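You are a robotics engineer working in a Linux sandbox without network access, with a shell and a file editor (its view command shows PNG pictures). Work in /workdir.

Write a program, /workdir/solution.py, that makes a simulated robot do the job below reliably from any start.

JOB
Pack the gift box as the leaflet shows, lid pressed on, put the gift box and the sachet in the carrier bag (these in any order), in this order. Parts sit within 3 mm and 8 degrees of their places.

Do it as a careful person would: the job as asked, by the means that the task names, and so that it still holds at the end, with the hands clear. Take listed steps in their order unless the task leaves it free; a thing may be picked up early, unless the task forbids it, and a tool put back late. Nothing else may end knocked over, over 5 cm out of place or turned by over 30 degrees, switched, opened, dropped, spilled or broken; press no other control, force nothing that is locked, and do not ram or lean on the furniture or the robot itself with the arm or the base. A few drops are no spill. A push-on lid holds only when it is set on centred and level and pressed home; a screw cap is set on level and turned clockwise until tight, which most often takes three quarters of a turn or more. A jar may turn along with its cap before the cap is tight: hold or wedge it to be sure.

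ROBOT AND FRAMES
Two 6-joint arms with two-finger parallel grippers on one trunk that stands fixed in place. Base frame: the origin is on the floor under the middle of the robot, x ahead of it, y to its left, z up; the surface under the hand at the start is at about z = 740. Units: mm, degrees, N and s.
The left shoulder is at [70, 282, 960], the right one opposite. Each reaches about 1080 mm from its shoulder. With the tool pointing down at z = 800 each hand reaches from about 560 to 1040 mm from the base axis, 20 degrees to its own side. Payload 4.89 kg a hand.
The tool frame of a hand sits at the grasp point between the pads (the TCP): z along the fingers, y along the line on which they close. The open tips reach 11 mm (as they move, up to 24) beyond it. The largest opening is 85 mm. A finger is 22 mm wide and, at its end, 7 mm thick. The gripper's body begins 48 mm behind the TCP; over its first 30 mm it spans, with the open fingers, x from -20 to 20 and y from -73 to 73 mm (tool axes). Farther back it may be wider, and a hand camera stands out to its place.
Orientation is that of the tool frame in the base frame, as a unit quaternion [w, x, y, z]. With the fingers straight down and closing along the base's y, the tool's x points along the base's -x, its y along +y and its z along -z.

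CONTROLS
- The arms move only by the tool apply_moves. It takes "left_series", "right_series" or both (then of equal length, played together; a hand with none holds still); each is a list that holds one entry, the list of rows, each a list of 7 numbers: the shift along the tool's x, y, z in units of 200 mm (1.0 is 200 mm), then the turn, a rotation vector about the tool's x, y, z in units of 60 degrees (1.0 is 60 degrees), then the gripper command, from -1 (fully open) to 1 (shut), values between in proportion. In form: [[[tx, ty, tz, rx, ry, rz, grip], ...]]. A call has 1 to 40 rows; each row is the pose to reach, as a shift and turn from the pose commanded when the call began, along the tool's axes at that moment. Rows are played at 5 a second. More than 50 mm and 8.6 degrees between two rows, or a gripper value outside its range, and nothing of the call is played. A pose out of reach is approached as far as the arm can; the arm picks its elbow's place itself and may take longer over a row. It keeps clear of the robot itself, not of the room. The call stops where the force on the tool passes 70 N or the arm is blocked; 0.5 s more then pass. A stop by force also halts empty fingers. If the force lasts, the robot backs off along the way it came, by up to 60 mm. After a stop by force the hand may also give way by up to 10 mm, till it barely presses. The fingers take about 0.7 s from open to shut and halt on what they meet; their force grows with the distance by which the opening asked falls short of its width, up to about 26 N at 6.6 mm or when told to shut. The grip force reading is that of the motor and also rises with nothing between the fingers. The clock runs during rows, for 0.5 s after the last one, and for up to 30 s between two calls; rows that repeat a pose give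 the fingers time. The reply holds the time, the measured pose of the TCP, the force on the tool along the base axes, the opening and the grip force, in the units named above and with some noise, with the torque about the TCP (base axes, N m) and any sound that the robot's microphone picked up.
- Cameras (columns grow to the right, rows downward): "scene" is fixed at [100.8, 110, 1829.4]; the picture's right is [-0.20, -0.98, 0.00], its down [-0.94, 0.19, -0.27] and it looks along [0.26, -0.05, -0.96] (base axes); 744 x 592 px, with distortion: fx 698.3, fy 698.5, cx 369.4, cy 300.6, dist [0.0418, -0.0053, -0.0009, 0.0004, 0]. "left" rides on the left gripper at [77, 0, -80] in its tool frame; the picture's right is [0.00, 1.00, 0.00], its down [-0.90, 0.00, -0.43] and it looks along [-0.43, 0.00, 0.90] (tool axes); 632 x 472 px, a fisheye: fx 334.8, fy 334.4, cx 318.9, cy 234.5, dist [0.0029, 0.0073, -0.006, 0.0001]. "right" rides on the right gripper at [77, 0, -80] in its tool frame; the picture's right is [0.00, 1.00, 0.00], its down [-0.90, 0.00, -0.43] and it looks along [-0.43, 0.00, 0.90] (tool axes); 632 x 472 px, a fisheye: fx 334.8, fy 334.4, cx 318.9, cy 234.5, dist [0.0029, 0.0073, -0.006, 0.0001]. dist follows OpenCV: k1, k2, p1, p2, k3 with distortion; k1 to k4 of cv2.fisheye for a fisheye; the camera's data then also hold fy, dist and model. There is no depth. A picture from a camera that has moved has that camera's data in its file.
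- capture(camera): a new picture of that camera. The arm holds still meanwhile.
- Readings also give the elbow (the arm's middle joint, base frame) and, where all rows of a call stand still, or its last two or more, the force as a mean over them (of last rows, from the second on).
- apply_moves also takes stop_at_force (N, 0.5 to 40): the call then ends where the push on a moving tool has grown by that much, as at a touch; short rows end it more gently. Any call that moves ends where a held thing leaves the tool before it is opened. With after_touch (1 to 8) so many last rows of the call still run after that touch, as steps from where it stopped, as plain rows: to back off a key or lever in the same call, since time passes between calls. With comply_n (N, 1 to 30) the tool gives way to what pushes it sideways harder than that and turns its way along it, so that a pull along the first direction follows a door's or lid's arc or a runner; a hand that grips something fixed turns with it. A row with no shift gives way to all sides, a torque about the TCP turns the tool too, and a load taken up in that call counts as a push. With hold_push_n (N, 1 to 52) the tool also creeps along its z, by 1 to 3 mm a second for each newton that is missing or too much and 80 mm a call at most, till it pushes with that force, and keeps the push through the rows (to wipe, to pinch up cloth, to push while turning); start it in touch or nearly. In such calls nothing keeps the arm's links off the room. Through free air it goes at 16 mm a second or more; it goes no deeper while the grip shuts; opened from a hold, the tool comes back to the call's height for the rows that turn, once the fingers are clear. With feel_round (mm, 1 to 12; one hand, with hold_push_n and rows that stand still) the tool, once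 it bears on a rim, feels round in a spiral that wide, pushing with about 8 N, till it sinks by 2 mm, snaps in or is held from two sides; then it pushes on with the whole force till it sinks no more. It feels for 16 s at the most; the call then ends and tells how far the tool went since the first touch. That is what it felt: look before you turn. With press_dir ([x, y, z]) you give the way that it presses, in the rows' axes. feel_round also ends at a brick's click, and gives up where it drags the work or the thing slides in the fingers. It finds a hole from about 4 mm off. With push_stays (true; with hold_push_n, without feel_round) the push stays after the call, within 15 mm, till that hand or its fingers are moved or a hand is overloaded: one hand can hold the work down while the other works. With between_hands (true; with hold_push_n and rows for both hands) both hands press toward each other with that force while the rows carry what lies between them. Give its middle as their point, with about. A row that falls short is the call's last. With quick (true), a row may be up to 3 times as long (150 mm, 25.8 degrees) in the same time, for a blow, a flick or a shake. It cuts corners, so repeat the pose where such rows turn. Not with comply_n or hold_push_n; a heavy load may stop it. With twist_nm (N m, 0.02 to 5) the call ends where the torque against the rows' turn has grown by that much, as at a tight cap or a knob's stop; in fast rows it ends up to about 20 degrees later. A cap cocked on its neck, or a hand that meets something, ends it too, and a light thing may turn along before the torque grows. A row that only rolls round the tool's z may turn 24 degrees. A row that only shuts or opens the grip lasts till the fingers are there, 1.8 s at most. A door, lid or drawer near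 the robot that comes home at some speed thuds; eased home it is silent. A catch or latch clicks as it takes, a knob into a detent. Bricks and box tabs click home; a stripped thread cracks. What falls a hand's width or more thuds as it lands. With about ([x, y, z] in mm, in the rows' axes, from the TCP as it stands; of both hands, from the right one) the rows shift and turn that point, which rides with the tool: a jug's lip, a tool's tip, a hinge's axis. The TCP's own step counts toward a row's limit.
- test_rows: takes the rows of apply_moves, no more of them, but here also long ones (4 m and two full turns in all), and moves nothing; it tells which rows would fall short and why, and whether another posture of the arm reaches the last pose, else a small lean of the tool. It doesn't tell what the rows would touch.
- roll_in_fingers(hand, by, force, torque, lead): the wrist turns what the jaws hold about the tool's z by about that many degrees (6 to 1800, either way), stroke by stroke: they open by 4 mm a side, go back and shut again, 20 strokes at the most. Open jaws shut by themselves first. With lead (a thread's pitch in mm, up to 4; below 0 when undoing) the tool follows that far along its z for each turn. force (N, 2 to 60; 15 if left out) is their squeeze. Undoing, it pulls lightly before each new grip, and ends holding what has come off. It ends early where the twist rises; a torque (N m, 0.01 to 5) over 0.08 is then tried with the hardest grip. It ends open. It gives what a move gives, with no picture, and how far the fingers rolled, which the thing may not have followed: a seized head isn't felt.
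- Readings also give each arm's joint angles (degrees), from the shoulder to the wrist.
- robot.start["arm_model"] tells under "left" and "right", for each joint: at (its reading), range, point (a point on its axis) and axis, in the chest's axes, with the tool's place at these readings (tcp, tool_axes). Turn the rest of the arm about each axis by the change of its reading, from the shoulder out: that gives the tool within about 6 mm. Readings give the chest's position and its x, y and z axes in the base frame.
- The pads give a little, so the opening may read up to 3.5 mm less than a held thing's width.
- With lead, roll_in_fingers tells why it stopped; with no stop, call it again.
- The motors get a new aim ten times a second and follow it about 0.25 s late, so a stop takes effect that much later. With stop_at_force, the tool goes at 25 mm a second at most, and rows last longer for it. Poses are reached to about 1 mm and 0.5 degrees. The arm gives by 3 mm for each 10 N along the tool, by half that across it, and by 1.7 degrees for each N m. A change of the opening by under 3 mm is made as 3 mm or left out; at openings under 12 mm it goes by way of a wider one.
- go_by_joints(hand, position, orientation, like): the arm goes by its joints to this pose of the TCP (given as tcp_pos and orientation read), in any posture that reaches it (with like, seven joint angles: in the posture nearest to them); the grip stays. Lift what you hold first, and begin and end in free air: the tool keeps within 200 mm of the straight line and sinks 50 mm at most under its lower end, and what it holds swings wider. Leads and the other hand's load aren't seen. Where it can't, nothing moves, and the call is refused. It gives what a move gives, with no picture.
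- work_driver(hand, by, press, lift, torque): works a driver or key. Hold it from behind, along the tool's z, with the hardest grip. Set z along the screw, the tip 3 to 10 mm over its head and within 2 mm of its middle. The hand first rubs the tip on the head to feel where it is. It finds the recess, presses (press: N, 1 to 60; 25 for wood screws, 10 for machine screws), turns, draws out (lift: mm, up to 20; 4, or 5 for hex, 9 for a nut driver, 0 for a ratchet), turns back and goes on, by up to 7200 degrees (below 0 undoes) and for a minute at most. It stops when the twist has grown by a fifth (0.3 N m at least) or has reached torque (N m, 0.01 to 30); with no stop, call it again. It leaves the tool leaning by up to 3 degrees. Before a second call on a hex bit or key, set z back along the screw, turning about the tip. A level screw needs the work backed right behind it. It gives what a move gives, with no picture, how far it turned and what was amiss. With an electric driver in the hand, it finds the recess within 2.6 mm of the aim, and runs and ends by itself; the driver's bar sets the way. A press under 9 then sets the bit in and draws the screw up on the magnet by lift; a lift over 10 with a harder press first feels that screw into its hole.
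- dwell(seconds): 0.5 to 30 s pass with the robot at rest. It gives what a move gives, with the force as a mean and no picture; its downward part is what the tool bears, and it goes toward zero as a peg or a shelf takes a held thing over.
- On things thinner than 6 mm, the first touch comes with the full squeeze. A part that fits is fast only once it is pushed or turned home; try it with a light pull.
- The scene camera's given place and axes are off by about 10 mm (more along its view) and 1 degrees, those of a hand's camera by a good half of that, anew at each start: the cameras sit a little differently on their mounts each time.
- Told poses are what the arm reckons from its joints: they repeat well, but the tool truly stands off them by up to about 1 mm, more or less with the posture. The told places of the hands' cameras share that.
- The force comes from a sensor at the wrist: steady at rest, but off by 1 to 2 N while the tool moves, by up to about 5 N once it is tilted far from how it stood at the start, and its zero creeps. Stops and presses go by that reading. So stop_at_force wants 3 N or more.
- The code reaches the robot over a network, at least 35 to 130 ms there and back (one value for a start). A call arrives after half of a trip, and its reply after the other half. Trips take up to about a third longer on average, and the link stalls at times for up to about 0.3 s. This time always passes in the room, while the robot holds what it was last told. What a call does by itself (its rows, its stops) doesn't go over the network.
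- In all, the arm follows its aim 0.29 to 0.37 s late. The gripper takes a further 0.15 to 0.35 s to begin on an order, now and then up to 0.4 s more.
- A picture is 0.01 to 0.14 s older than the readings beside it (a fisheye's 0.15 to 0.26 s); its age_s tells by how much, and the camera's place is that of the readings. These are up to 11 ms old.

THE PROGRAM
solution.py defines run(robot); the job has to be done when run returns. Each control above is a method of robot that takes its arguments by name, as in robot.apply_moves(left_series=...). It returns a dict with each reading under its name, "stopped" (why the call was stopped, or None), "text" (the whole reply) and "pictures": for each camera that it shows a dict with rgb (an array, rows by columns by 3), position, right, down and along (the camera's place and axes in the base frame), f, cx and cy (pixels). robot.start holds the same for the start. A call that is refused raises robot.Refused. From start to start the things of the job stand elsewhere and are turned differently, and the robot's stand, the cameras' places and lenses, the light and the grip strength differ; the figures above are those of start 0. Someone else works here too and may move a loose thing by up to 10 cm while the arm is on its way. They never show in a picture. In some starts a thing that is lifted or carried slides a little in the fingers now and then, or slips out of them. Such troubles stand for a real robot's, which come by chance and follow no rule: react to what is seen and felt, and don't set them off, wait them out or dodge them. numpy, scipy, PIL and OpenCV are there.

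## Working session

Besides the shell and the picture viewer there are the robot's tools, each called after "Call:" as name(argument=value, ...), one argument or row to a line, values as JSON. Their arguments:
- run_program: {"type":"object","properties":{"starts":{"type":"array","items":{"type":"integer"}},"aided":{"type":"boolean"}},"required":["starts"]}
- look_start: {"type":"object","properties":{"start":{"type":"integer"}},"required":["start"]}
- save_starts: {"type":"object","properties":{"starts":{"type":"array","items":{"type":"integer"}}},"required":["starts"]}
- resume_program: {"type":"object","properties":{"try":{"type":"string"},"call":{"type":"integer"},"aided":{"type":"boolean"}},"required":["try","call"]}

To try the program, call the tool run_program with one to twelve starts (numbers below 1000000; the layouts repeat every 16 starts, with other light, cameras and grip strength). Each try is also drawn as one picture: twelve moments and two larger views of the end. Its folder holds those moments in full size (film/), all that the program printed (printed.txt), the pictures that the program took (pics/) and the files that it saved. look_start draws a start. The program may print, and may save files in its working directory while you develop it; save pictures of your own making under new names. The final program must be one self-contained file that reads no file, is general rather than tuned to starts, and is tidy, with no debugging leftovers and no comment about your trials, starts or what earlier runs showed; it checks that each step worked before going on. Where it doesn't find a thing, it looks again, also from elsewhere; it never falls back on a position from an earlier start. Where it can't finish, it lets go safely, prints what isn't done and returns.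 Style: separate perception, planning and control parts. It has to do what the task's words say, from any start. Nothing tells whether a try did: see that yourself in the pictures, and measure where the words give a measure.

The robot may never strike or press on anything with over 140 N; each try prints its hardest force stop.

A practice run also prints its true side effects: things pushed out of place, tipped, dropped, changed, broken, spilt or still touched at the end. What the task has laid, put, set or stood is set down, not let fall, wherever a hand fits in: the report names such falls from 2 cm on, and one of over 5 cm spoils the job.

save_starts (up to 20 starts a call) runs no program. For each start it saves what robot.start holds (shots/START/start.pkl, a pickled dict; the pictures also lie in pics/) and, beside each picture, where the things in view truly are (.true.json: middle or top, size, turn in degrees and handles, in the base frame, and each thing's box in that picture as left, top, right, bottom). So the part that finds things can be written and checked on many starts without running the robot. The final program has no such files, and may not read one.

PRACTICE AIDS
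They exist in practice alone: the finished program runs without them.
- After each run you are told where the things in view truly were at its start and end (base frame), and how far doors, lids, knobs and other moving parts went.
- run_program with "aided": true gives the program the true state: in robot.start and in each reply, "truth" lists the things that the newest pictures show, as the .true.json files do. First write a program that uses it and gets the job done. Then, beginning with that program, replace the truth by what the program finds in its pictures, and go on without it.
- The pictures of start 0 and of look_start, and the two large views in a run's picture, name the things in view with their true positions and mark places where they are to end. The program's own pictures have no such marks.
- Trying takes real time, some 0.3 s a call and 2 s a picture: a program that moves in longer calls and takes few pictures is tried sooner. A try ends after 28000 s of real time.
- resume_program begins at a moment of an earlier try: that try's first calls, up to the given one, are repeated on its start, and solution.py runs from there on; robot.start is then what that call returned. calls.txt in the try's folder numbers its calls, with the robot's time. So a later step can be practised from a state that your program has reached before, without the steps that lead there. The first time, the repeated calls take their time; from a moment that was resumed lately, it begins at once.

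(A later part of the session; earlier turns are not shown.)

```bash
cd /workdir && wc -l dev/p*_*.py dev/dbg.py && cat dev/p7_job.py
```

```text
   175 dev/p0_head.py
   296 dev/p1_models.py
   229 dev/p2_view.py
   189 dev/p3_search.py
   201 dev/p4_world.py
   377 dev/p5_plan.py
   350 dev/p6_control.py
   389 dev/p7_job.py
    46 dev/dbg.py
  2252 total


# ======================================================================================
# The job
# ======================================================================================

LOOSE_THINGS = ["box", "insert", "lid", "sachet", "clay mask", "night cream", "soap", "face cream", "tag"]
# How far a part sinks from the first rim that it could meet, and how far short of its place it may be felt to stop.
SINKING = collections.defaultdict(lambda: (24.0, 8.0), insert=(14.0, 2.5), lid=(34.0, 4.5))
TAG_OFFSETS = [(0, 0), (-1.1, 0), (1.1, 0), (0, 0), (0, 1.6), (0, -1.6), (0, 3.2), (0, -3.2), (2.4, 0), (-2.4, 0),
               (0, 4.8), (0, -4.8)]
BAG_FLOOR, BAG_END, ABOVE_BAG = -62.0, 116.5, 190.0
IN_BAG = {"box": shift(-19, 0, BAG_FLOOR + 25.5), "sachet": shift(96, 0, BAG_FLOOR + 47.5) @ turn(Z, 90)}
MOST_TROUBLES = 8


class Job:
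    """The steps of the job in their order; each is checked, and tried again after trouble."""

    def __init__(self, robot):
        self.world = World()
        self.skills = Skills(robot, self.world)
        self.planner = self.skills.planner
        self.calibrated, self.bagged = set(), {}
        self.surveyed = self.pressed = False
        self.bag_inside = None
        self.failures = collections.Counter()

    def steps_left(self):
        steps = {} if self.surveyed else {"find the things": self.survey}
        steps |= {f"pack the {name}": functools.partial(self.pack, name) for name in PLACES if name not in self.world.packed}
        steps |= {} if self.pressed else {"press the lid on": self.press_lid}
        return steps | {f"put the {name} into the bag": functools.partial(self.bag, name)
                        for name in IN_BAG if name not in self.bagged}

    def run(self):
        troubles, unsure = collections.Counter(), False
        self.skills.leave_start()
        while self.steps_left():
            title, step = next(iter(self.steps_left().items()))
            if troubles[title] >= MOST_TROUBLES:
                break
            try:
                LOG("=====", title, troubles[title], "recover" * unsure)
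                if unsure:
                    self.recover(troubles[title])
                else:
                    step()
                unsure = False
            except Trouble as trouble:
                print(f"Trying to {title}: {trouble}.")
                LOG("TROUBLE", trouble, DUMP(self))
                troubles[title] += 1
                unsure = True
        self.withdraw()
        print("Not done: " + ", ".join(self.steps_left()) if self.steps_left() else "The job is done.")

    def withdraw(self):
        """Puts down what is still held and takes the hands clear."""
        skills = self.skills
        with contextlib.suppress(Trouble):
            skills.back_off()
            if skills.load:
                self.put_aside()
        with contextlib.suppress(Trouble):
            if skills.load:
                skills.hand.feel(at_height(skills.hand.T, TABLE_TOP), 3.5, 5)
                skills.let_go()
        with contextlib.suppress(Trouble):
            skills.park()

    # ---- Finding the things

    def survey(self):
        world, skills = self.world, self.skills
        if "left" not in self.calibrated:
            skills.use("left")
            views = []
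            for y in (330, 190, 50, -90):
                skills.travel(tool_down((360, y, 1000), -90, 15))
                views.append(skills.look())
            balance_colours(skills.hand.camera, views, [(250, 600), (-100, 350)])
            world.find_mat(views)
            for name in ("box", "insert"):
                if not world.find(name, views, world.areas()):
                    raise Trouble(f"the {name} is not in view")
            self.calibrate("left", views)
            world.refit_mat(views)
            self.find_leaflet()
            self.look_over_table(0)
        self.calibrate("right")
        self.find_bag()
        self.surveyed = True
        if self.missing():
            self.look_over_table(25)

    def calibrate(self, side, views=()):
        """Learns where a hand's camera truly sits, from five sides of the box and the insert."""
        world, skills, sign = self.world, self.skills, SIDES[side]
        if side in self.calibrated:
            return
        skills.use(side)
        names = ["insert", "box"]
        middle = np.mean([world.where(name)[:3, 3] for name in names], axis=0)
        sights = [(-50, 0, 80, 10, 240), (0, 60, 0, 15, 210), (0, -60, 0, -20, 260), (30, 0, -85, -10, 190),
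                  (-70, 0, -85, 15, 290)]
        around = skills.look_from([(middle + (x, y, 0), yaw * sign, pitch, far) for x, y, yaw, pitch, far in sights])
        camera = skills.hand.camera
        if len(around) < 4:
            raise Trouble("there is no room to look at the box from all sides")
        balance_colours(camera, around, [(c - 150, c + 150) for c in world.beside_mat(0, 0)[:2]])
        level = [SHAPES[name].resting(Z, heading(world.poses[name][:3, 0]), (*world.poses[name][:2, 3], MAT_TOP))
                 for name in names]
        poses = calibrate(camera, [*views, *around], [(SHAPES[name], T) for name, T in zip(names, level)])
        LOG("calibrated", side, pose_error(camera.correction, np.eye(4)), np.zeros(1), camera.gain, poses and [ERR(n, T) for n, T in zip(names, poses)])
        if not poses:
            raise Trouble("the pictures of the box and the insert do not agree")
        world.poses.update(zip(names, poses))
        camera.margin = 2.0
        self.calibrated.add(side)

    def find_leaflet(self):
        """The leaflet is in the hands' way and tells where the wall is; unseen, it is taken to be near."""
        world, skills = self.world, self.skills
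        views = []
        for y in (-100, 60):
            with contextlib.suppress(NoWay):
                skills.travel(pose(world.beside_mat(30, y, 1000)) @ turn(Y, -35) @ tool_down((0, 0, 0), -90, 10))
                views.append(skills.look())
        if views:
            starts = [world.leaflet_at(x, y) for x in range(190, 320, 40) for y in range(-320, 90, 40)]
            world.fit_fixture("leaflet", views, starts)

    def find_bag(self):
        """Measures the bag; returns how it looks inside."""
        world, skills = self.world, self.skills
        skills.use("right")
        guess = world.poses.get("bag", world.last_seen.get("bag", pose(world.beside_mat(15, -430))))
        target = np.array([*guess[:2, 3], TABLE_TOP + 80])
        views = skills.look_from([(target, 90, 25, 330), (target + (0, 60, 0), 90, 30, 300), (target + (0, 40, 0), -90, -5, 330)])
        if not ("bag" in world.poses and world.refit("bag", views)) and not world.find("bag", views, world.areas(target)[1:2]):
            raise Trouble("the bag is not in view")
        if world.poses["bag"][1, 0] < 0:
            world.poses["bag"] = world.poses["bag"] @ turn(Z, 180)
        if world.side_wall is None:
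            world.side_wall = world.poses["bag"][1, 3] - 262
        return inside_of_bag(views[-1], world.poses["bag"])

    def missing(self):
        held = [self.skills.load.name] if self.skills.load else []
        return [name for name in LOOSE_THINGS if name not in (*self.world.poses, *self.world.packed, *self.bagged, *held)]

    def look_close(self, swing):
        """Views from three sides of the places where missing things were last."""
        places = [self.world.likely_place(name) for name in self.missing()]
        sights = [(np.array([*place[:2], MAT_TOP]), yaw + swing, pitch, 230) for place in places if place is not None
                  for yaw, pitch in ((-80, 10), (0, -10), (80, 10))]
        return self.skills.look_from(sights[:6])

    def look_over_table(self, swing):
        """Checks each thing's place and searches for those that are gone, with both hands if need be."""
        world, skills = self.world, self.skills
        sights = [(world.beside_mat(x, y, MAT_TOP), yaw + swing, pitch, 310) for x, y, yaw, pitch in
                  [(0, -130, -90, 15), (0, 40, -90, 10), (20, 230, -90, 10), (40, 220, 0, -5), (0, -60, 0, 0), (40, 150, 80, 5)]]
        views = []
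        for side in sorted(self.calibrated, key=lambda side: side != skills.hand.side):
            skills.use(side)
            views += skills.look_from(sights)
            if self.surveyed:
                views += self.look_close(swing)
            self.review(views)
            if not self.missing():
                break

    def review(self, views):
        """Brings what is known into line with new views."""
        world = self.world
        part = next((name for name in PLACES if name not in world.packed), None)
        if part in self.missing() and "box" in world.poses and world.seated(part, views):
            return
        for name in LOOSE_THINGS:
            if name in world.poses and world.in_view(name, views) and not world.refit(name, views):
                world.forget(name)
            world.tell_way_up(name, views)
        for name in self.missing():
            world.find(name, views, world.areas(world.likely_place(name)))
        for name in self.missing():
            world.find_again(name, views)

    def recover(self, count):
        """After trouble: frees the hand and finds out anew where things are."""
        world, skills = self.world, self.skills
        skills.back_off()
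        swing = 25 * ((count - 1) % 3) * (-1) ** count
        if skills.load and self.missing():
            views = self.look_close(swing)
            if all([world.find(name, views, world.areas(world.likely_place(name))[:2]) for name in self.missing()]):
                return
        if skills.load:
            self.put_aside()
        if self.pressed:
            self.check_fall_into_bag()
        if "left" in self.calibrated and self.steps_left():
            self.look_over_table(swing)

    def check_fall_into_bag(self):
        """A thing that slipped over the bag is in it if the bag now looks different inside."""
        world = self.world
        for name in self.missing():
            if name in world.last_seen and world.over_bag(world.last_seen[name][:3, 3]):
                if differs(self.find_bag(), self.bag_inside):
                    self.bagged[name] = inverse(world.poses["bag"]) @ world.last_seen[name]

    # ---- Carrying

    def held(self):
        skills = self.skills
        return {(skills.hand.side, skills.load.grasp): Hold(skills.hand.T @ skills.load.T, 0.0)}

    def bring(self, name, goal):
        """Takes a thing and, if need be, sets it down on the way; returns the carry that ends at the goal."""
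        world, skills = self.world, self.skills
        for _ in range(6):
            ends = goal()
            start = self.held() if skills.load else self.planner.resting_holds(name, world.where(name), toward=ends)
            transfer = self.choose(name, start, ends)
            if not transfer:
                self.make_room(name, goal)
                continue
            self.take(name, transfer)
            if transfer.final:
                return transfer
            skills.set_down(transfer.end)
        raise Trouble(f"there is no way to bring the {name} to its place")

    def take(self, name, transfer):
        if not self.skills.load:
            self.failures[name, transfer.side, transfer.grasp] += 1
            self.skills.pick(name, transfer)
            self.failures[name, transfer.side, transfer.grasp] -= 1

    def choose(self, name, start, goal):
        """The best first carry from some holds to others, straight there if it can be."""
        return (self.in_reach(name, links(start, goal, final=True))
                or self.in_reach(name, self.planner.relays(name, start, goal)))

    def in_reach(self, name, transfers):
        """The best of some carries that the robot itself finds in reach, or None."""
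        skills = self.skills

        def dislike(transfer):
            return (transfer.cost + 0.3 * (transfer.side != skills.hand.side)
                    + 0.7 * self.failures[name, transfer.side, transfer.grasp])

        LOG(name, "transfers", len(transfers), [(t.side, round(float(t.cost), 1), t.final) for t in sorted(transfers, key=dislike)[:4]])
        for transfer in sorted(transfers, key=dislike)[:40]:
            for hold in transfer.holds[bool(skills.load):]:
                if not any(hold.out_of_reach for hold in transfer.holds):
                    skills.use(transfer.side)
                    hold.out_of_reach = not skills.reaches(hold.T @ transfer.grasp.T)
            if not any(hold.out_of_reach for hold in transfer.holds):
                return transfer
        return None

    def make_room(self, name, goal):
        """Moves the thing that crowds the named one most, or else the box, to a free place."""
        world, planner = self.world, self.planner
        if self.skills.load:
            return self.put_aside()
        for other in planner.crowding(name, goal):
            start = planner.resting_holds(other, world.poses[other])
            stages = planner.stages(other, start, shun=world.solids(other))
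            transfer = self.in_reach(other, [transfer for stage in stages for transfer in links(start, stage)])
            if transfer:
                self.take(other, transfer)
                return self.skills.set_down(transfer.end)
        raise Trouble(f"there is no room to take the {name}")

    def put_aside(self):
        name, start = self.skills.load.name, self.held()
        transfer = self.in_reach(name, [transfer for stage in self.planner.stages(name, start) for transfer in links(start, stage)])
        if not transfer:
            raise Trouble(f"there is no free place for the {name}")
        self.skills.set_down(transfer.end)

    # ---- Packing

    def pack(self, name):
        world, skills = self.world, self.skills
        transfer = self.bring(name, lambda: self.planner.seat_holds(name))
        skills.readings["snapped"] = False
        self.lower_into_box(name, inverse(world.poses["box"]) @ transfer.end)
        skills.let_go(30 if name == "lid" else 55)
        skills.hand.fingers(70)
        if not world.seated(name, [skills.look()]):
            raise Trouble(f"the {name} is not seen in its place")

    def lower_into_box(self, name, place):
        """Aims the load by sight and lowers it by feel; where it meets a rim, feels for the way in."""
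        world, skills, hand = self.world, self.skills, self.skills.hand
        sinking, tolerance = SINKING[name]

        def aim(x, y, z):
            return world.poses["box"] @ shift(x, y, z) @ place @ inverse(skills.load.T)

        def off_place():
            return (hand.T @ skills.load.T - world.poses["box"] @ place)[:3, 3]

        toward_robot = -np.sign(world.poses["box"][0, 1])
        looks = [(75 * toward_robot, 36), (40 * toward_robot, 14)] if name == "lid" else [(0, 55), (0, 6)]
        for x, y in TAG_OFFSETS if name == "tag" else [(0, 0)] * 3:
            views = []
            for aside, above in [] if x or y else looks:
                (hand.glide if views else skills.travel)(aim(0, aside, sinking + above))
                views.append(skills.look())
                skills.measure_load(views[-1])
                skills.measure("box", views)
            for _ in range(2):
                hand.glide(aim(x, y, sinking + (8 if name == "lid" else 3)), 15)
            hand.feel(aim(x, y, -4), 4.5)
            LOG(name, "PECK", x, y, "short %.1f" % off_place()[2])
            if off_place()[2] > tolerance and name != "tag":
                hand.feel_round()
                LOG(name, "PECK felt round", off_place())
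            skills.check_load()
            if off_place()[2] < tolerance:
                world.poses["box"] = shift(*off_place()[:2] * (name != "tag")) @ world.poses["box"]
                return
            hand.glide(shift(z=sinking + 6 - off_place()[2]) @ hand.T, 10)
        raise Trouble(f"the {name} does not go into its place")

    def press_lid(self):
        world, skills = self.world, self.skills
        box = world.where("box")
        if apart(skills.hand.T, box)[0] > 150:
            skills.use("left" if box[1, 3] > 0 else "right")
            skills.measure("box", skills.look_from([(box[:3, 3], yaw, 10, 220) for yaw in (-60, 30)]) + [skills.look()])
        height = skills.press_down(carry(world.poses["box"], 25.5 * Z), (8, 12, 17, 23))
        LOG("snapped", skills.readings["snapped"], "height %.1f" % height)
        if height > 3 or not skills.readings["snapped"] and height > 1:
            world.unpack_lid(height)
            raise Trouble("the lid does not go home")
        self.pressed = True

    # ---- Bagging

    def bag(self, name):
        world, skills = self.world, self.skills
        if not skills.load:
            self.bag_inside = self.find_bag()
        transfer = self.bring(name, lambda: self.planner.bag_holds(name, IN_BAG[name], ABOVE_BAG))
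        place = inverse(world.poses["bag"]) @ transfer.end
        self.lower_into_bag(name, place)
        self.bagged[name] = inverse(world.poses["bag"]) @ skills.hand.T @ skills.load.T
        skills.let_go(32)
        skills.leave_bag()

    def lower_into_bag(self, name, place):
        """Checks that the bag is still there and lowers the load by feel; the sachet goes where the box leaves room."""
        world, skills, hand = self.world, self.skills, self.skills.hand

        def aim(x, z):
            return shift(z=z) @ world.poses["bag"] @ shift(x - place[0, 3]) @ place @ inverse(skills.load.T)

        skills.travel_to_any([shift(-90, 240 - 20 * k) @ aim(0, 110 + 30 * k) for k in range(5)] + [shift(-110) @ aim(0, 265)], 12)
        view = skills.look()
        skills.measure_load(view)
        if world.gone("bag", view):
            skills.lose("bag")
        spots = [(place[0, 3], 6.0)]
        if name == "sachet":
            box = float(np.clip(self.bagged["box"][0, 3], -21, 21))
            ends = sorted(((box + sign * (95 + BAG_END)) / 2 for sign in (1, -1)), key=abs)
            spots = [(np.clip(ends[0], -97, 97), 12.0), (np.clip(ends[1], -97, 97), 12.0), (np.clip(ends[0], -80, 80), 62.0)]
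        for x, tolerance in spots:
            skills.travel(aim(x, ABOVE_BAG))
            skills.measure_load(skills.look())
            hand.glide(aim(x, ABOVE_BAG))
            short = hand.feel(aim(x, -6), 3.5, 4) - 6
            LOG(name, "BAG short %.1f" % short)
            skills.check_load()
            if short < tolerance:
                return
            hand.glide(aim(x, ABOVE_BAG), 10)
        raise Trouble(f"the {name} met something on its way into the bag")


def run(robot):
    Job(robot).run()
```

```bash
cd /workdir && cat dev/p5_plan.py
```

```text
# ======================================================================================
# Planning
# ======================================================================================

# ---- The arm and the room it needs ---------------------------------------------------

SIDES = {"left": 1, "right": -1}
UPPER_ARM, FOREARM = 425.0, 392.0
ARM_RADII = np.array([50.0, 62, 62, 62, 55, 58, 62, 72])


@dataclass
class Posture:
    points: np.ndarray
    shoulder: np.ndarray
    bearing: float
    roll: float


def posture(side, T):
    """Points along the arm, its bearing and the wrist's roll for a tool pose; None if out of reach."""
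    sign, tool_x, tool_z = SIDES[side], T[:3, 0], T[:3, 2]
    base, wrist3 = np.array([60.0, 420.0 * sign, 960.0]), T[:3, 3] - 242 * tool_z
    radius = np.linalg.norm((wrist3 - base)[:2])
    bearing = heading(wrist3 - base) + sign * np.degrees(np.arcsin(134 / max(radius, 134)))
    across = turn(Z, bearing)[:3, 1]
    link = unit(np.cross(tool_z, across))
    wrist2 = wrist3 - 100 * link
    wrist1 = wrist2 + 127 * sign * across
    span = np.linalg.norm(wrist1 - base)
    roll = sign * heading([-link @ tool_x, np.cross(link, tool_x) @ tool_z])
    if radius < 190 or not 170 < span < 800 or abs(tool_z @ across) > 0.9:
        return None
    along, line = (UPPER_ARM ** 2 - FOREARM ** 2 + span ** 2) / (2 * span), unit(wrist1 - base)
    elbow = base + along * line + np.sqrt(UPPER_ARM ** 2 - along ** 2) * np.cross(line, across)
    points = np.array([wrist3 + 45 * tool_z, wrist3, wrist2, *np.linspace(wrist1, elbow, 5)])
    return Posture(points, base - 138 * sign * across, bearing, roll)


def arm_blocks(side, T):
    """The room that an arm takes, with the distance that the other arm has to keep."""
    arm = posture(side, T)
    base = np.array([60.0, 420.0 * SIDES[side], 960.0])
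    elbow = arm.points[-1] + arm.shoulder - base
    return [block((-90, -120, -330), (140, 120, 60)).moved(T), rod(arm.points[3], arm.points[-1], 90),
            rod(arm.shoulder + 90 * unit(arm.shoulder - elbow), elbow, 110), rod(base - 300 * Z, base + 110 * Z, 110)]


@functools.cache
def gripper_skin(opening):
    """Points on the gripper, and the extra room that each needs; the finger ends come first."""
    parts = finger_blocks(opening)
    ends = np.vstack([part.skin(6) for part in parts[:4]])
    rest = np.vstack([part.skin(14) for part in parts[4:] + PALM + CAMERA_HOUSING])
    return np.vstack([ends, rest]), np.concatenate([np.zeros(len(ends)), np.full(len(rest), 3.0)])


def skin_of(blocks):
    return np.vstack([np.zeros((0, 3))] + [part.skin(10) for part in blocks])


def clearance(side, T, opening, blocks, load=skin_of([])):
    """The least distance of the arm, the gripper and its load from the blocks; negative if out of reach."""
    arm = posture(side, T)
    if arm is None or abs(arm.roll) > 170:
        return -1e3
    skin, extra = gripper_skin(round(opening))
    points = np.vstack([carry(T, skin), carry(T, load), arm.points])
    extra = np.concatenate([extra, np.zeros(len(load)), ARM_RADII])
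    return min((part.distance(points) - extra).min() for part in blocks)


def eased(start, end, step, spin=None):
    """Poses on a straight line that start and end gently; step is the most mm for a row."""
    between, degrees = orientation_path(start, end, spin)
    length = np.linalg.norm(end[:3, 3] - start[:3, 3])
    count = int(np.ceil(max(length / step, degrees / 7.5, 1e-3) * 1.5))
    t = np.arange(1, count + 1) / count
    return [pose(start[:3, 3] + s * (end[:3, 3] - start[:3, 3]), between(s)) for s in t * t * (3 - 2 * t)]


def path_through(side, stops, step):
    """Poses from stop to stop; the wrist goes the way round that its joint allows."""
    path = []
    for start, end in zip(stops, stops[1:]):
        a, b = posture(side, start), posture(side, end)
        spin = b.bearing - a.bearing + SIDES[side] * (b.roll - a.roll) if a and b else None
        if max(apart(start, end)) > 0.05:
            path += eased(start, end, step, spin)
    return path or stops[-1:]


def at_height(T, z):
    return pose((*T[:2, 3], z), T[:3, :3])


# ---- Grasps --------------------------------------------------------------------------

@dataclass(eq=False)
class Grasp:
    """The tool's pose in a thing's frame, the width held, and the openings to come with, to hold and to let go.

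    The hold needs some force, the thing may give by some mm in it, and the tips may be aimed some mm into the table.
    """
    T: np.ndarray
    width: float
    opening: float
    squeeze: float
    release: float
    cost: float = 0.0
    force: float = 8.0
    give: float = 6.0
    scrape: float = 0.0


def grasp_at(point, yaw, width, opening, squeeze, release, lean=0, depth=0.0, frame=np.eye(4), **more):
    """A grasp whose tips go some depth past a point; with no lean it comes from the top of the frame."""
    T = frame @ tool_down(point, yaw, lean) @ shift(z=depth - tip_reach(width))
    return Grasp(T, width, opening, squeeze, release, **{"cost": 0.1 * abs(depth - 5) * bool(lean)} | more)


def leaning_grasps(point, yaw, width, opening, depths, **more):
    """Grasps from all sides round one closing line, to stand up or turn what has toppled."""
    leans = [sign * lean for lean in (30, 45, 60, 90, 120, 135, 150) for sign in (1, -1)] + [180]
    return [grasp_at(point, yaw, width, opening, width - 5, min(width + 12, opening), lean, depth, **more)
            for lean in leans for depth in depths]


def endwise_grasp(yaw):
    """A grasp of a lying pot or soap by its two ends, for where its sides are crowded."""
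    return grasp_at((0, 0, 0), 0, 40, 56, 35, 52, depth=4, frame=turn(Z, yaw) @ turn(X, 90) @ turn(Y, 90), cost=2.0)


def edge_grasp(yaw, lean, height):
    """A light grasp of the lying tag by its side edges; one corner of each pad reaches round, at some height."""
    t = np.radians(lean)
    point = (0, np.sign(lean * yaw) * (11 * abs(np.cos(t)) - 3), height - 11 * abs(np.sin(t)) * np.sign(round(np.cos(t), 3)))
    return grasp_at(point, yaw, 34, 46, 31, 42, lean, force=3.5, scrape=4.5, cost=1.0)


def upending_grasps(name, **more):
    """Grasps of a long thing from its four sides.

    Those that lean to its front end stand it on its back end, and from there lay it down on any side.
    """
    _, width, height = SHAPES[name].size
    sides = [(0, width, height), (180, width, height), (90, height, width), (-90, height, width)]
    return [grasp_at((0, 0, max(up / 2 - 11, 6)), 0, across, across + 16, across - 3, across + 12, lean, 7, turn(X, roll), **more)
            for roll, across, up in sides for lean in (45, 0) if roll or lean]


POTS = ("face cream", "clay mask", "night cream")
# The grasps that fit the room at a thing's final place. The card lid bears only a light squeeze.
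SEATING_GRASPS = {name: [grasp_at((0, 0, 6.5), 0, 34, 52, 29, 44)] for name in POTS} | {
    "insert": [grasp_at((-2.75, 0, -1), yaw, 9.5, 28, 0, 24) for yaw in (90, -90)],
    "soap": [grasp_at((0, 0, 6.5), 0, 32, 50, 27, 42)],
    "tag": [grasp_at((0, 0, 12), 0, 2, 16, 0, 12.5)] + [edge_grasp(90, lean, 16) for lean in (35, 45, -35, -45)],
    "lid": [grasp_at((-10, 0, 2), 0, 58, 72, 55.2, 68, force=5.5)],
    "box": [grasp_at((0, 0, -6), 0, 58, 76, 54.5, 68, force=7.0)],
    "shut box": [grasp_at((0, 0, 3.5), 0, 58, 76, 54.5, 65, force=7.0),
                 grasp_at((0, 0, 7), 0, 51, 69, 47.5, 58, frame=turn(X, 90), force=7.0, cost=2.0)],
    "sachet": [grasp_at((0, 0, 30.5), 0, 2.5, 34, 0, 13)],
}
OTHER_GRASPS = {name: leaning_grasps((0, 0, 0), 0, 34, 52, [5]) + [endwise_grasp(0)] for name in POTS} | {
    "soap": (leaning_grasps((0, 0, 0), 0, 32, 48, [4, -4]) + leaning_grasps((0, 0, 0), 90, 16, 32, [4])
             + [grasp_at((0, 0, 6.5), 90, 16, 32, 11, 28), endwise_grasp(0), endwise_grasp(90)]),
    "tag": [edge_grasp(90, sign * lean, 0) for lean in (60, 90, 120) for sign in (1, -1)],
    "insert": upending_grasps("insert"),
    "lid": upending_grasps("lid", force=5.5),
    "sachet": leaning_grasps((0, 0, -26), 90, 71, WIDEST, [6], force=4.0, give=14.0),
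}


@dataclass
class Hold:
    """A pose of a thing at which one hand has room for one grasp."""
    T: np.ndarray
    cost: float
    out_of_reach: bool = False


@dataclass
class Transfer:
    """One carry of a thing from hold to hold; it is final if it ends at the thing's goal."""
    side: str
    grasp: Grasp
    holds: tuple
    cost: float
    final: bool

    @property
    def start(self):
        return self.holds[0].T

    @property
    def end(self):
        return self.holds[1].T


def links(start, end, extra=0.0, final=False):
    """The carries between two sets of holds."""
    pairs = {key: (start[key], end[key]) for key in start if key in end}
    return [Transfer(*key, (a, b), a.cost + b.cost + extra, final)
            for key, (a, b) in pairs.items() if not (a.out_of_reach or b.out_of_reach)]


def cheapest(transfers):
    return min((transfer.cost for transfer in transfers), default=np.inf)


HOVER = 75.0
SAFE_HEIGHT = 880.0


class Planner:
    """Finds routes, viewpoints and carries in the world as it is known."""

    def __init__(self, world):
        self.world = world

    def parking(self, side):
        if side == "left":
            return tool_down((270, 690, 1080))
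        wall = self.world.side_wall
        return tool_down((310, -330 if wall is None else min(wall + 230, -300), 1070))

    def obstacles(self, side, but=()):
        other = "right" if side == "left" else "left"
        return self.world.fixtures() + self.world.blocks(but) + arm_blocks(other, self.parking(other))

    def routes(self, side, start, end, opening, load):
        """Free ways from pose to pose, the shortest first: to some height, across, and on to the end."""
        blocks, skin = self.obstacles(side), skin_of(load)
        tight = min(8, *(clearance(side, T, opening, blocks, skin) for T in (start, end))) - 1
        lowest = max(min(start[2, 3], end[2, 3]), 0 if load else SAFE_HEIGHT)
        heights = [lowest + rise for rise in (0, 20, 45, 75, 110, 150, 200, 250) if not rise or lowest + rise < 1100]
        middle = self.world.beside_mat(-40, -40) if "mat" in self.world.poses else np.array([380.0, 0, 0])

        def free(stops, need):
            return all(clearance(side, T, opening, blocks, skin) >= need for T in path_through(side, stops, 35))

        for wanted, detour, height in itertools.product((18, tight), (False, True), heights):
            up, down = (at_height(T, height if detour else max(height, T[2, 3])) for T in (start, end))
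            halfway = path_through(side, [up, down], 45)
            across = [up, *[pose(middle + height * Z, halfway[len(halfway) // 2][:3, :3])] * detour, down]
            if free([start, up], tight) and free([down, end], tight) and free(across, wanted):
                yield [start, *across, end]

    def viewpoint(self, side, target, yaw, pitch, distance, load):
        """A free pose from which the camera sees the target, or None."""
        blocks, skin = self.obstacles(side), skin_of(load)
        for farther, swing in itertools.product((0, 40, 90), (0, 20, -20)):
            T = tool_down((0, 0, 0), yaw + swing, pitch)
            T[:3, 3] = target - carry(T, CAMERA_MOUNT[:3, 3] + (distance + farther) * unit([-0.3, 0, 0.95]))
            if T[2, 3] > 850 and clearance(side, T, WIDEST, blocks, skin) > 18:
                return T
        return None

    def grip_room(self, side, T, grasp, blocks, above=40.0):
        """The clearance for coming to a tool pose, shutting there, and lifting."""
        room, T = np.inf, shift(z=grasp.scrape) @ T
        for A, opening in ((T, grasp.opening), (T, grasp.width), (T @ shift(z=-30), grasp.opening),
                           (T @ shift(z=-HOVER), grasp.opening), (shift(z=above) @ T, grasp.width)):
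            if room > 0:
                room = min(room, clearance(side, A, opening, blocks))
        return room

    def holds(self, poses, grasps, but, above=40.0, dislike=lambda side, grasp, tool: 0.0):
        """For each hand and grasp, the best of some equal poses of a thing."""
        found = {}
        for side in SIDES:
            blocks = self.obstacles(side, but)
            for T, grasp in itertools.product(poses, grasps):
                tool = T @ grasp.T
                lean = angle(tool[:3, 2], -Z)
                arm = posture(side, tool) if lean < 63 and abs(tool[2, 1]) < 0.4 else None
                if arm is None:
                    continue
                crossing = max(0.0, -SIDES[side] * tool[1, 3] - 100)
                cost = (grasp.cost / 2 + (lean / 45) ** 2 + (arm.roll / 160) ** 4 + abs(arm.roll) / 400
                        + (crossing / 250) ** 2 + dislike(side, grasp, tool))
                best = found[side, grasp].cost if (side, grasp) in found else np.inf
                if cost < best:
                    room = self.grip_room(side, tool, grasp, blocks, above)
                    cost += (max(0.0, 12 - room) / 8) ** 2
                    if room > 1.5 and cost < best:
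                        found[side, grasp] = Hold(T, cost)
        return found

    def grasps(self, name):
        shut = name == "box" and "lid" in self.world.packed
        return SEATING_GRASPS["shut box" if shut else name] + OTHER_GRASPS.get(name, [])

    def resting_holds(self, name, T, but=(), toward=()):
        """Holds of a thing where it rests; best those that need little turning on the way to some other holds."""
        def turning(side, grasp, tool):
            return apart(tool, toward[side, grasp].T @ grasp.T)[1] / 240 if (side, grasp) in toward else 0.0

        return self.holds([T @ S for S in self.world.shapes[name].symmetries], self.grasps(name), [name, *but], dislike=turning)

    def seat_holds(self, name):
        """Holds at a part's place in the box; best with the camera high up and over the empty end."""
        box = self.world.where("box")
        poses = [box @ flip @ PLACES[name] for flip in self.world.shapes["box"].symmetries]
        if name != "insert":
            poses.append(poses[0] @ turn(Z, 180))
        camera_side = box[:3, 0] * (name not in ("insert", "lid")) + 3 * Z

        def dislike(side, grasp, tool):
            over_parts = tool[:3, 2] @ box[:3, 0] > 0.3
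            return np.inf if over_parts else -0.5 * tool[:3, 0] @ camera_side

        return self.holds(poses, SEATING_GRASPS[name], [name, "box"], 90, dislike)

    def bag_holds(self, name, place, above):
        """Holds at a place in the bag; with the box, the camera has room only over the bag's longer end."""
        bag = self.world.where("bag")

        def dislike(side, grasp, tool):
            return np.inf if tool[:3, 0] @ bag[:3, 0] < -0.5 else 0.0

        rolls = (0, -90) if name == "box" else (0,)
        poses = [bag @ place @ flip @ turn(X, roll) for flip in self.world.shapes[name].symmetries for roll in rolls]
        return self.holds(poses, self.grasps(name)[:len(rolls)], [name, "bag"], above, dislike)

    def free_spots(self, name, blocks):
        """A few places on the mat with the most room round them."""
        reach = np.linalg.norm(self.world.shapes[name].size[:2]) / 2
        grid = np.array([self.world.beside_mat(x, y, MAT_TOP) for x in range(-120, 121, 15) for y in range(-240, 241, 15)])
        grid = grid[self.world.on_mat(grid) > min(reach + 15, 70)]
        room = np.min([part.distance(grid + 12 * Z) for part in blocks], axis=0) - min(reach, 45)
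        merit = np.where(room > 8, np.minimum(room, 70) - 0.1 * np.linalg.norm(grid[:, :2] - (450, 0), axis=1), -np.inf)
        spots = []
        while len(spots) < 3 and np.isfinite(merit.max()):
            spots.append(grid[merit.argmax()])
            merit[np.linalg.norm(grid - spots[-1], axis=1) < 70] = -np.inf
        return spots

    def stages(self, name, start, shun=()):
        """Holds at free spots, with the thing upright, turned by a right angle, or the way up that it starts."""
        shape, blocks = self.world.shapes[name], self.world.blocks(but=[name]) + list(shun)
        rests = shape.rests[:2] + [(up, period) for up, period in shape.rests[2:]
                                   if any(hold.T[2, :3] @ up > 0.9 for hold in start.values())]
        poses = [shape.resting(up, yaw, spot) for spot in self.free_spots(name, blocks) for up, period in rests
                 for yaw in range(0, (360 if abs(up[2]) < 0.9 else period) or 1, 45)]
        skin = skin_of(shape.solids)
        return [self.resting_holds(name, T) for T in poses
                if min(part.distance(carry(T, skin)).min() for part in blocks) > 10
                and self.world.on_mat(carry(T, shape.corners)).min() > 0]

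    def relays(self, name, start, goal):
        """The first carries of the ways from some holds to others that set the thing down on the mat in between."""
        stages = self.stages(name, start) if start and goal else []
        if name == "tag":
            stages = [{key: hold for key, hold in stage.items() if hold.T[2, 2] < 0.5} for stage in stages]
        to_go = [cheapest(links(stage, goal)) for stage in stages]
        for _ in range(2):
            to_go = [min(to_go[k], *(cheapest(links(stage, other, 4 + cost)) for other, cost in zip(stages, to_go)))
                     for k, stage in enumerate(stages)]
        return [transfer for stage, cost in zip(stages, to_go) if np.isfinite(cost) for transfer in links(start, stage, cost)]

    def crowding(self, name, goal):
        """The things without which there would be more holds for a thing or at its goal, and at last the box."""
        poses = self.world.poses

        def choices():
            return len(self.resting_holds(name, poses[name])) + len(goal())

        gains, now = {}, choices()
        for other in [other for other in poses if other in SEATING_GRASPS and other not in (name, "box")]:
            T = poses.pop(other)
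            gains[other] = choices() - now
            poses[other] = T
        helpful = sorted((other for other in gains if gains[other] > 0), key=gains.get, reverse=True)
        return helpful + ["box"] * (name != "box" and "box" in poses)
```

```bash
cd /workdir && cat dev/p6_control.py
```

```text
# ======================================================================================
# Control
# ======================================================================================

def as_rows(base, poses, grip):
    """Rows for apply_moves or test_rows; the turns run on smoothly past half a turn."""
    rows, last = [], np.zeros(3)
    for T in poses:
        relative = inverse(base) @ T
        turning = rotation_vector(relative)
        last = min((turning, turning - 360 * unit(turning)), key=lambda v: np.linalg.norm(v - last))
        rows.append([*map(float, relative[:3, 3] / 200), *map(float, last / 60), grip])
    return rows


def grip_for(opening):
    return float(np.clip(1 - 2 * opening / WIDEST, -1, 1))


class Hand:
    """One arm with its gripper and its camera; both hands share the newest readings."""

    def __init__(self, robot, side, readings):
        self.robot, self.side, self.readings = robot, side, readings
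        self.camera = Camera()
        self.asked = self.opening
        self.laden = False

    @property
    def T(self):
        w, x, y, z = self.readings[self.side + "_orientation"]
        return pose(self.readings[self.side + "_tcp_pos"], Rotation.from_quat([x, y, z, w]).as_matrix())

    @property
    def opening(self):
        return float(self.readings[self.side + "_opening"])

    @property
    def squeeze(self):
        """The grip force on something between the fingers."""
        return float(self.readings[self.side + "_gripper_force"]) * (self.opening > 0.8)

    def gripping(self):
        return self.squeeze > 2.5

    def _send(self, rows, **options):
        """Plays rows; returns why they were stopped, if they were."""
        try:
            reply = self.robot.apply_moves(**{self.side + "_series": [rows]}, **options)
        except self.robot.Refused as refusal:
            raise Trouble(f"a move was refused: {refusal}") from refusal
        self.readings.update({key: value for key, value in reply.items() if key != "pictures"})
        self.readings["snapped"] |= "snap" in reply["text"]
        return reply["stopped"] or ""

    def _stand(self, rows, **options):
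        self._send([[0.0] * 6 + [grip_for(self.asked)]] * rows, **options)

    def _play(self, poses, **options):
        """Goes through some poses; True if a force stopped the hand."""
        for _ in range(len(poses) + 5):
            base, count = self.T, 1
            while count < min(40, len(poses)) and apart(base, poses[count])[1] < 150:
                count += 1
            stopped = self._send(as_rows(base, poses[:count], grip_for(self.asked)), **options)
            if "left the tool" in stopped:
                if self.laden and not self.tighten(3.0):
                    raise Trouble("what the hand held has slipped out")
                count = int(np.argmin([sum(apart(self.T, T)) for T in poses[:count]]))
            elif stopped:
                return True
            elif apart(self.T, poses[count - 1])[0] > 12:
                break
            poses = poses[count:]
            if not poses:
                return False
        raise Trouble("the arm fell short of its aim")

    def in_reach(self, path):
        rows = as_rows(self.T, path, grip_for(self.asked))
        try:
            reply = self.robot.test_rows(**{self.side + "_series": [rows[::-(len(rows) // 40 + 1)][::-1]]})
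        except self.robot.Refused:
            return False
        return "every row is in reach" in reply["text"]

    def follow(self, path):
        """Moves through free air."""
        if self._play(path + path[-1:]):
            raise Trouble("the arm met something on its way")

    def glide(self, T, step=20.0):
        self.follow(path_through(self.side, [self.T, T], step))

    def feel(self, T, force, step=2.0):
        """Goes slowly to T, or till something pushes back with that force; returns the way left."""
        start = self.T
        between, degrees = orientation_path(start, T)
        count = int(np.ceil(max(apart(start, T)[0] / step, degrees / 3, 1)))
        line = [pose(start[:3, 3] + s * (T - start)[:3, 3], between(s)) for s in np.arange(1, count + 1) / count]
        self._play(line + [T], stop_at_force=force)
        return apart(self.T, T)[0]

    def feel_round(self):
        """Slides what bears on a rim round in a small spiral till it sinks in."""
        self._stand(4, hold_push_n=6, feel_round=4)

    def press(self, force):
        """Pushes along the fingers for a moment."""
        self._stand(10, hold_push_n=force)

    def fingers(self, opening):
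        """Sets the opening, and waits till the fingers are there or have closed on something."""
        closing, rows = opening < self.opening, 2 * (opening != self.asked)
        self.asked, self.laden = opening, False
        for _ in range(3):
            if rows:
                self._stand(rows)
            if abs(self.opening - opening) < 3 or closing and self.gripping():
                return
            rows = 3

    def tighten(self, force):
        """Closes a little further if the grip is weaker than that; True if something is held."""
        for _ in range(2):
            if self.squeeze < force and self.asked > 0:
                self.fingers(max(self.asked - 3, 0))
        self.laden = self.gripping()
        return self.laden

    def look(self):
        picture = self.robot.capture(camera=self.side)["pictures"][self.side]
        return View(picture, self.camera, self.opening)


@dataclass
class Load:
    """What the working hand holds, with its pose in the tool frame."""
    name: str
    grasp: Grasp
    T: np.ndarray


CLEAR_OF_BAG = 1010.0


class Skills:
    """Looking, taking and putting down with one hand at a time, while the other is parked."""

    def __init__(self, robot, world):
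        self.readings = {key: value for key, value in robot.start.items() if key != "pictures"} | {"snapped": False}
        self.hands = {side: Hand(robot, side, self.readings) for side in SIDES}
        self.hand = self.hands["left"]
        self.world, self.planner = world, Planner(world)
        self.load = None

    # ---- Moving

    def leave_start(self):
        """Brings both hands down, clear of the shelf, and out to their sides."""
        for side, hand in self.hands.items():
            x, y, _ = hand.T[:3, 3]
            hand.follow(path_through(side, [hand.T, tool_down((min(x, 360), y, 1060)), self.planner.parking(side)], 45))

    def load_blocks(self, tool=np.eye(4)):
        return [solid.moved(tool @ self.load.T) for solid in self.world.shapes[self.load.name].solids] if self.load else []

    def travel(self, T):
        hand = self.hand
        routes = self.planner.routes(hand.side, hand.T, T, hand.opening, self.load_blocks())
        for stops in itertools.islice(routes, 8):
            path = path_through(hand.side, stops, 32 if self.load else 45)
            if hand.in_reach(path):
                hand.follow(path)
                self.check_load()
                return
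        LOG("no way from", hand.T[:3, 3], lean_and_yaw(hand.T), "to", T[:3, 3], lean_and_yaw(T))
        raise NoWay(f"there is no free way for the {hand.side} hand")

    def travel_to_any(self, poses, room):
        """Goes to the first of some poses that has so much room and a free way; returns it."""
        hand = self.hand
        blocks, skin = self.planner.obstacles(hand.side), skin_of(self.load_blocks())
        for T in poses:
            if clearance(hand.side, T, hand.opening, blocks, skin) > room:
                with contextlib.suppress(NoWay):
                    self.travel(T)
                    return T
        raise NoWay(f"there is no free way for the {hand.side} hand")

    def reaches(self, T):
        """Whether the robot itself finds that the working hand can come down to a pose."""
        above = shift(z=90) @ T
        return self.hand.in_reach(path_through(self.hand.side, [self.hand.T, above, T], 60))

    def park(self):
        self.travel(self.planner.parking(self.hand.side))

    def use(self, side):
        if side != self.hand.side:
            self.park()
            self.hand = self.hands[side]

    def leave_bag(self):
        """Rises straight up between the handles; empty fingers shut, so as not to catch them."""
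        if not self.load:
            self.hand.fingers(0)
        self.hand.glide(at_height(self.hand.T, CLEAR_OF_BAG), 15)

    def back_off(self):
        """After trouble: notes whether the load is still there, and draws the hand out of contact."""
        hand, world = self.hand, self.world
        if self.load and not self.holding():
            world.last_seen[self.load.name] = hand.T @ self.load.T
            self.load = None
        if not self.load and hand.gripping():
            hand.fingers(hand.opening + 10)
        if hand.T[2, 3] < SAFE_HEIGHT:
            hand.feel(shift(z=32) @ hand.T if self.load else hand.T @ shift(z=-32), 8, 5)
        if hand.T[2, 3] < CLEAR_OF_BAG and world.over_bag(hand.T[:3, 3]):
            self.leave_bag()

    # ---- Looking

    def look_from(self, sights):
        """Views of targets, given with yaw, pitch and distance, as far as the hand has room."""
        views = []
        for sight in sights:
            T = self.planner.viewpoint(self.hand.side, *sight, self.load_blocks())
            if T is not None:
                with contextlib.suppress(NoWay):
                    self.travel(T)
                    views.append(self.look())
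        return views

    def look(self):
        view = self.hand.look()
        view.load = self.load_blocks(view.tool)
        return view

    def look_aside(self, target, tool):
        """One view of a target from across the direction of a tool pose."""
        yaw, now = lean_and_yaw(tool)[1], lean_and_yaw(self.hand.T)[1]
        for swing, pitch in itertools.product((90, 55), (-15, 15)):
            for side_yaw in sorted((wrap(yaw + swing), wrap(yaw - swing)), key=lambda a: abs(a - now)):
                views = self.look_from([(target, side_yaw, pitch, 200)])
                if views:
                    return views
        return []

    def measure(self, name, views):
        """Makes a thing's pose exact from some views, if the last of them still shows it there."""
        if not self.world.refit(name, views) or self.world.gone(name, views[-1]):
            self.lose(name)

    def lose(self, name):
        self.world.forget(name)
        raise Trouble(f"the {name} is not where it was")

    def measure_load(self, view):
        """Sees how the load sits between the fingers; it can only shift and turn along the pads."""
        load, shape = self.load, self.world.shapes[self.load.name]
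        if load.grasp.width > 5:
            view.load = []
            slack, axes = [3, 0.5, 1.5, 1, 5, 1], view.tool[:3, :3]
            fit = fit_shape([view], shape, view.tool @ load.T, slack, axes=axes)
            if fit.support < 0.6:
                wide = fit_shape([view], shape, view.tool @ load.T, [6, 0.5, 6, 1, 10, 1], (18, 12, 6, 4, 2.5, 1.5), axes=axes)
                fit = wide if wide.support > fit.support + 0.15 else fit
            LOG(load.name, "in hand", pose_error(inverse(view.tool) @ fit.T, load.T), "s %.2f" % fit.support, fit.count)
            if fit.support > 0.4:
                load.T = inverse(view.tool) @ fit.T
            view.load = self.load_blocks(view.tool)

    # ---- Taking and putting down

    def holding(self):
        grasp = self.load.grasp
        return self.hand.gripping() and grasp.width - grasp.give < self.hand.opening < grasp.width + 4

    def check_load(self):
        if self.load and not (self.hand.tighten(3.0) and self.holding()):
            raise Trouble(f"the {self.load.name} is not in the hand")

    def pick(self, name, transfer):
        world, grasp = self.world, transfer.grasp
        world.poses[name] = transfer.start
        self.use(transfer.side)
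        hand = self.hand
        views = self.look_aside(transfer.start[:3, 3], transfer.start @ grasp.T)
        if views:
            self.measure(name, views)
        hand.fingers(grasp.opening)
        for move, distance in ((self.travel, HOVER), (hand.glide, 30)):
            move(world.poses[name] @ grasp.T @ shift(z=-distance))
            views.append(self.look())
            self.measure(name, views)
            if self.planner.grip_room(hand.side, world.poses[name] @ grasp.T, grasp, self.planner.obstacles(hand.side, [name])) < 0:
                raise Trouble(f"there is no room to take the {name} this way")
        if hand.feel(world.poses[name] @ grasp.T, 6, 4) > 3.5:
            raise Trouble(f"the fingers met something on their way round the {name}")
        hand.fingers(grasp.squeeze)
        hand.tighten(grasp.force)
        wanted = inverse(grasp.T)
        error = pose_error(inverse(hand.T) @ world.poses[name], wanted) * (1, 0, 1, 0, 1, 0)
        self.load = Load(name, grasp, nudged(wanted, error))
        world.forget(name)
        if not self.holding():
            self.load = None
            hand.fingers(grasp.opening)
            raise Trouble(f"the fingers did not get hold of the {name}")
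        hand.glide(shift(z=25) @ hand.T, 10)
        LOG(name, "lifted, error", error)
        self.check_load()

    def let_go(self, retreat=55.0):
        """Opens the fingers and draws back along them."""
        hand, load = self.hand, self.load
        self.load = None
        self.world.last_seen[load.name] = hand.T @ load.T
        hand.fingers(load.grasp.release)
        hand.glide(hand.T @ shift(z=-retreat), 12)

    def press_down(self, point, forces):
        """Presses on a point with the shut finger tips, harder till it snaps; returns how high it stayed."""
        hand = self.hand
        homes = [tool_down(point + tip_reach(0) * Z, yaw) for yaw in (lean_and_yaw(hand.T)[1], 0, 90, -90)]
        home = shift(z=-30) @ self.travel_to_any([shift(z=30) @ T for T in homes], 5)
        hand.fingers(0)
        hand.glide(shift(z=16) @ home)
        hand.feel(shift(z=-3) @ home, 4)
        for force in forces:
            if force == forces[0] or not self.readings["snapped"]:
                hand.press(force)
        height = hand.T[2, 3] - home[2, 3]
        hand.glide(shift(z=50) @ home)
        return height

    def set_down(self, place):
        """Stands the load on a free place of the mat."""
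        hand, name = self.hand, self.load.name
        self.travel(shift(z=25) @ place @ inverse(self.load.T))
        self.measure_load(self.look())
        hand.glide(shift(z=10) @ place @ inverse(self.load.T))
        if hand.feel(shift(z=-8) @ place @ inverse(self.load.T), 3.5) > 18:
            raise Trouble(f"something is in the way of the {name}")
        self.let_go()
        self.world.poses[name] = place
```

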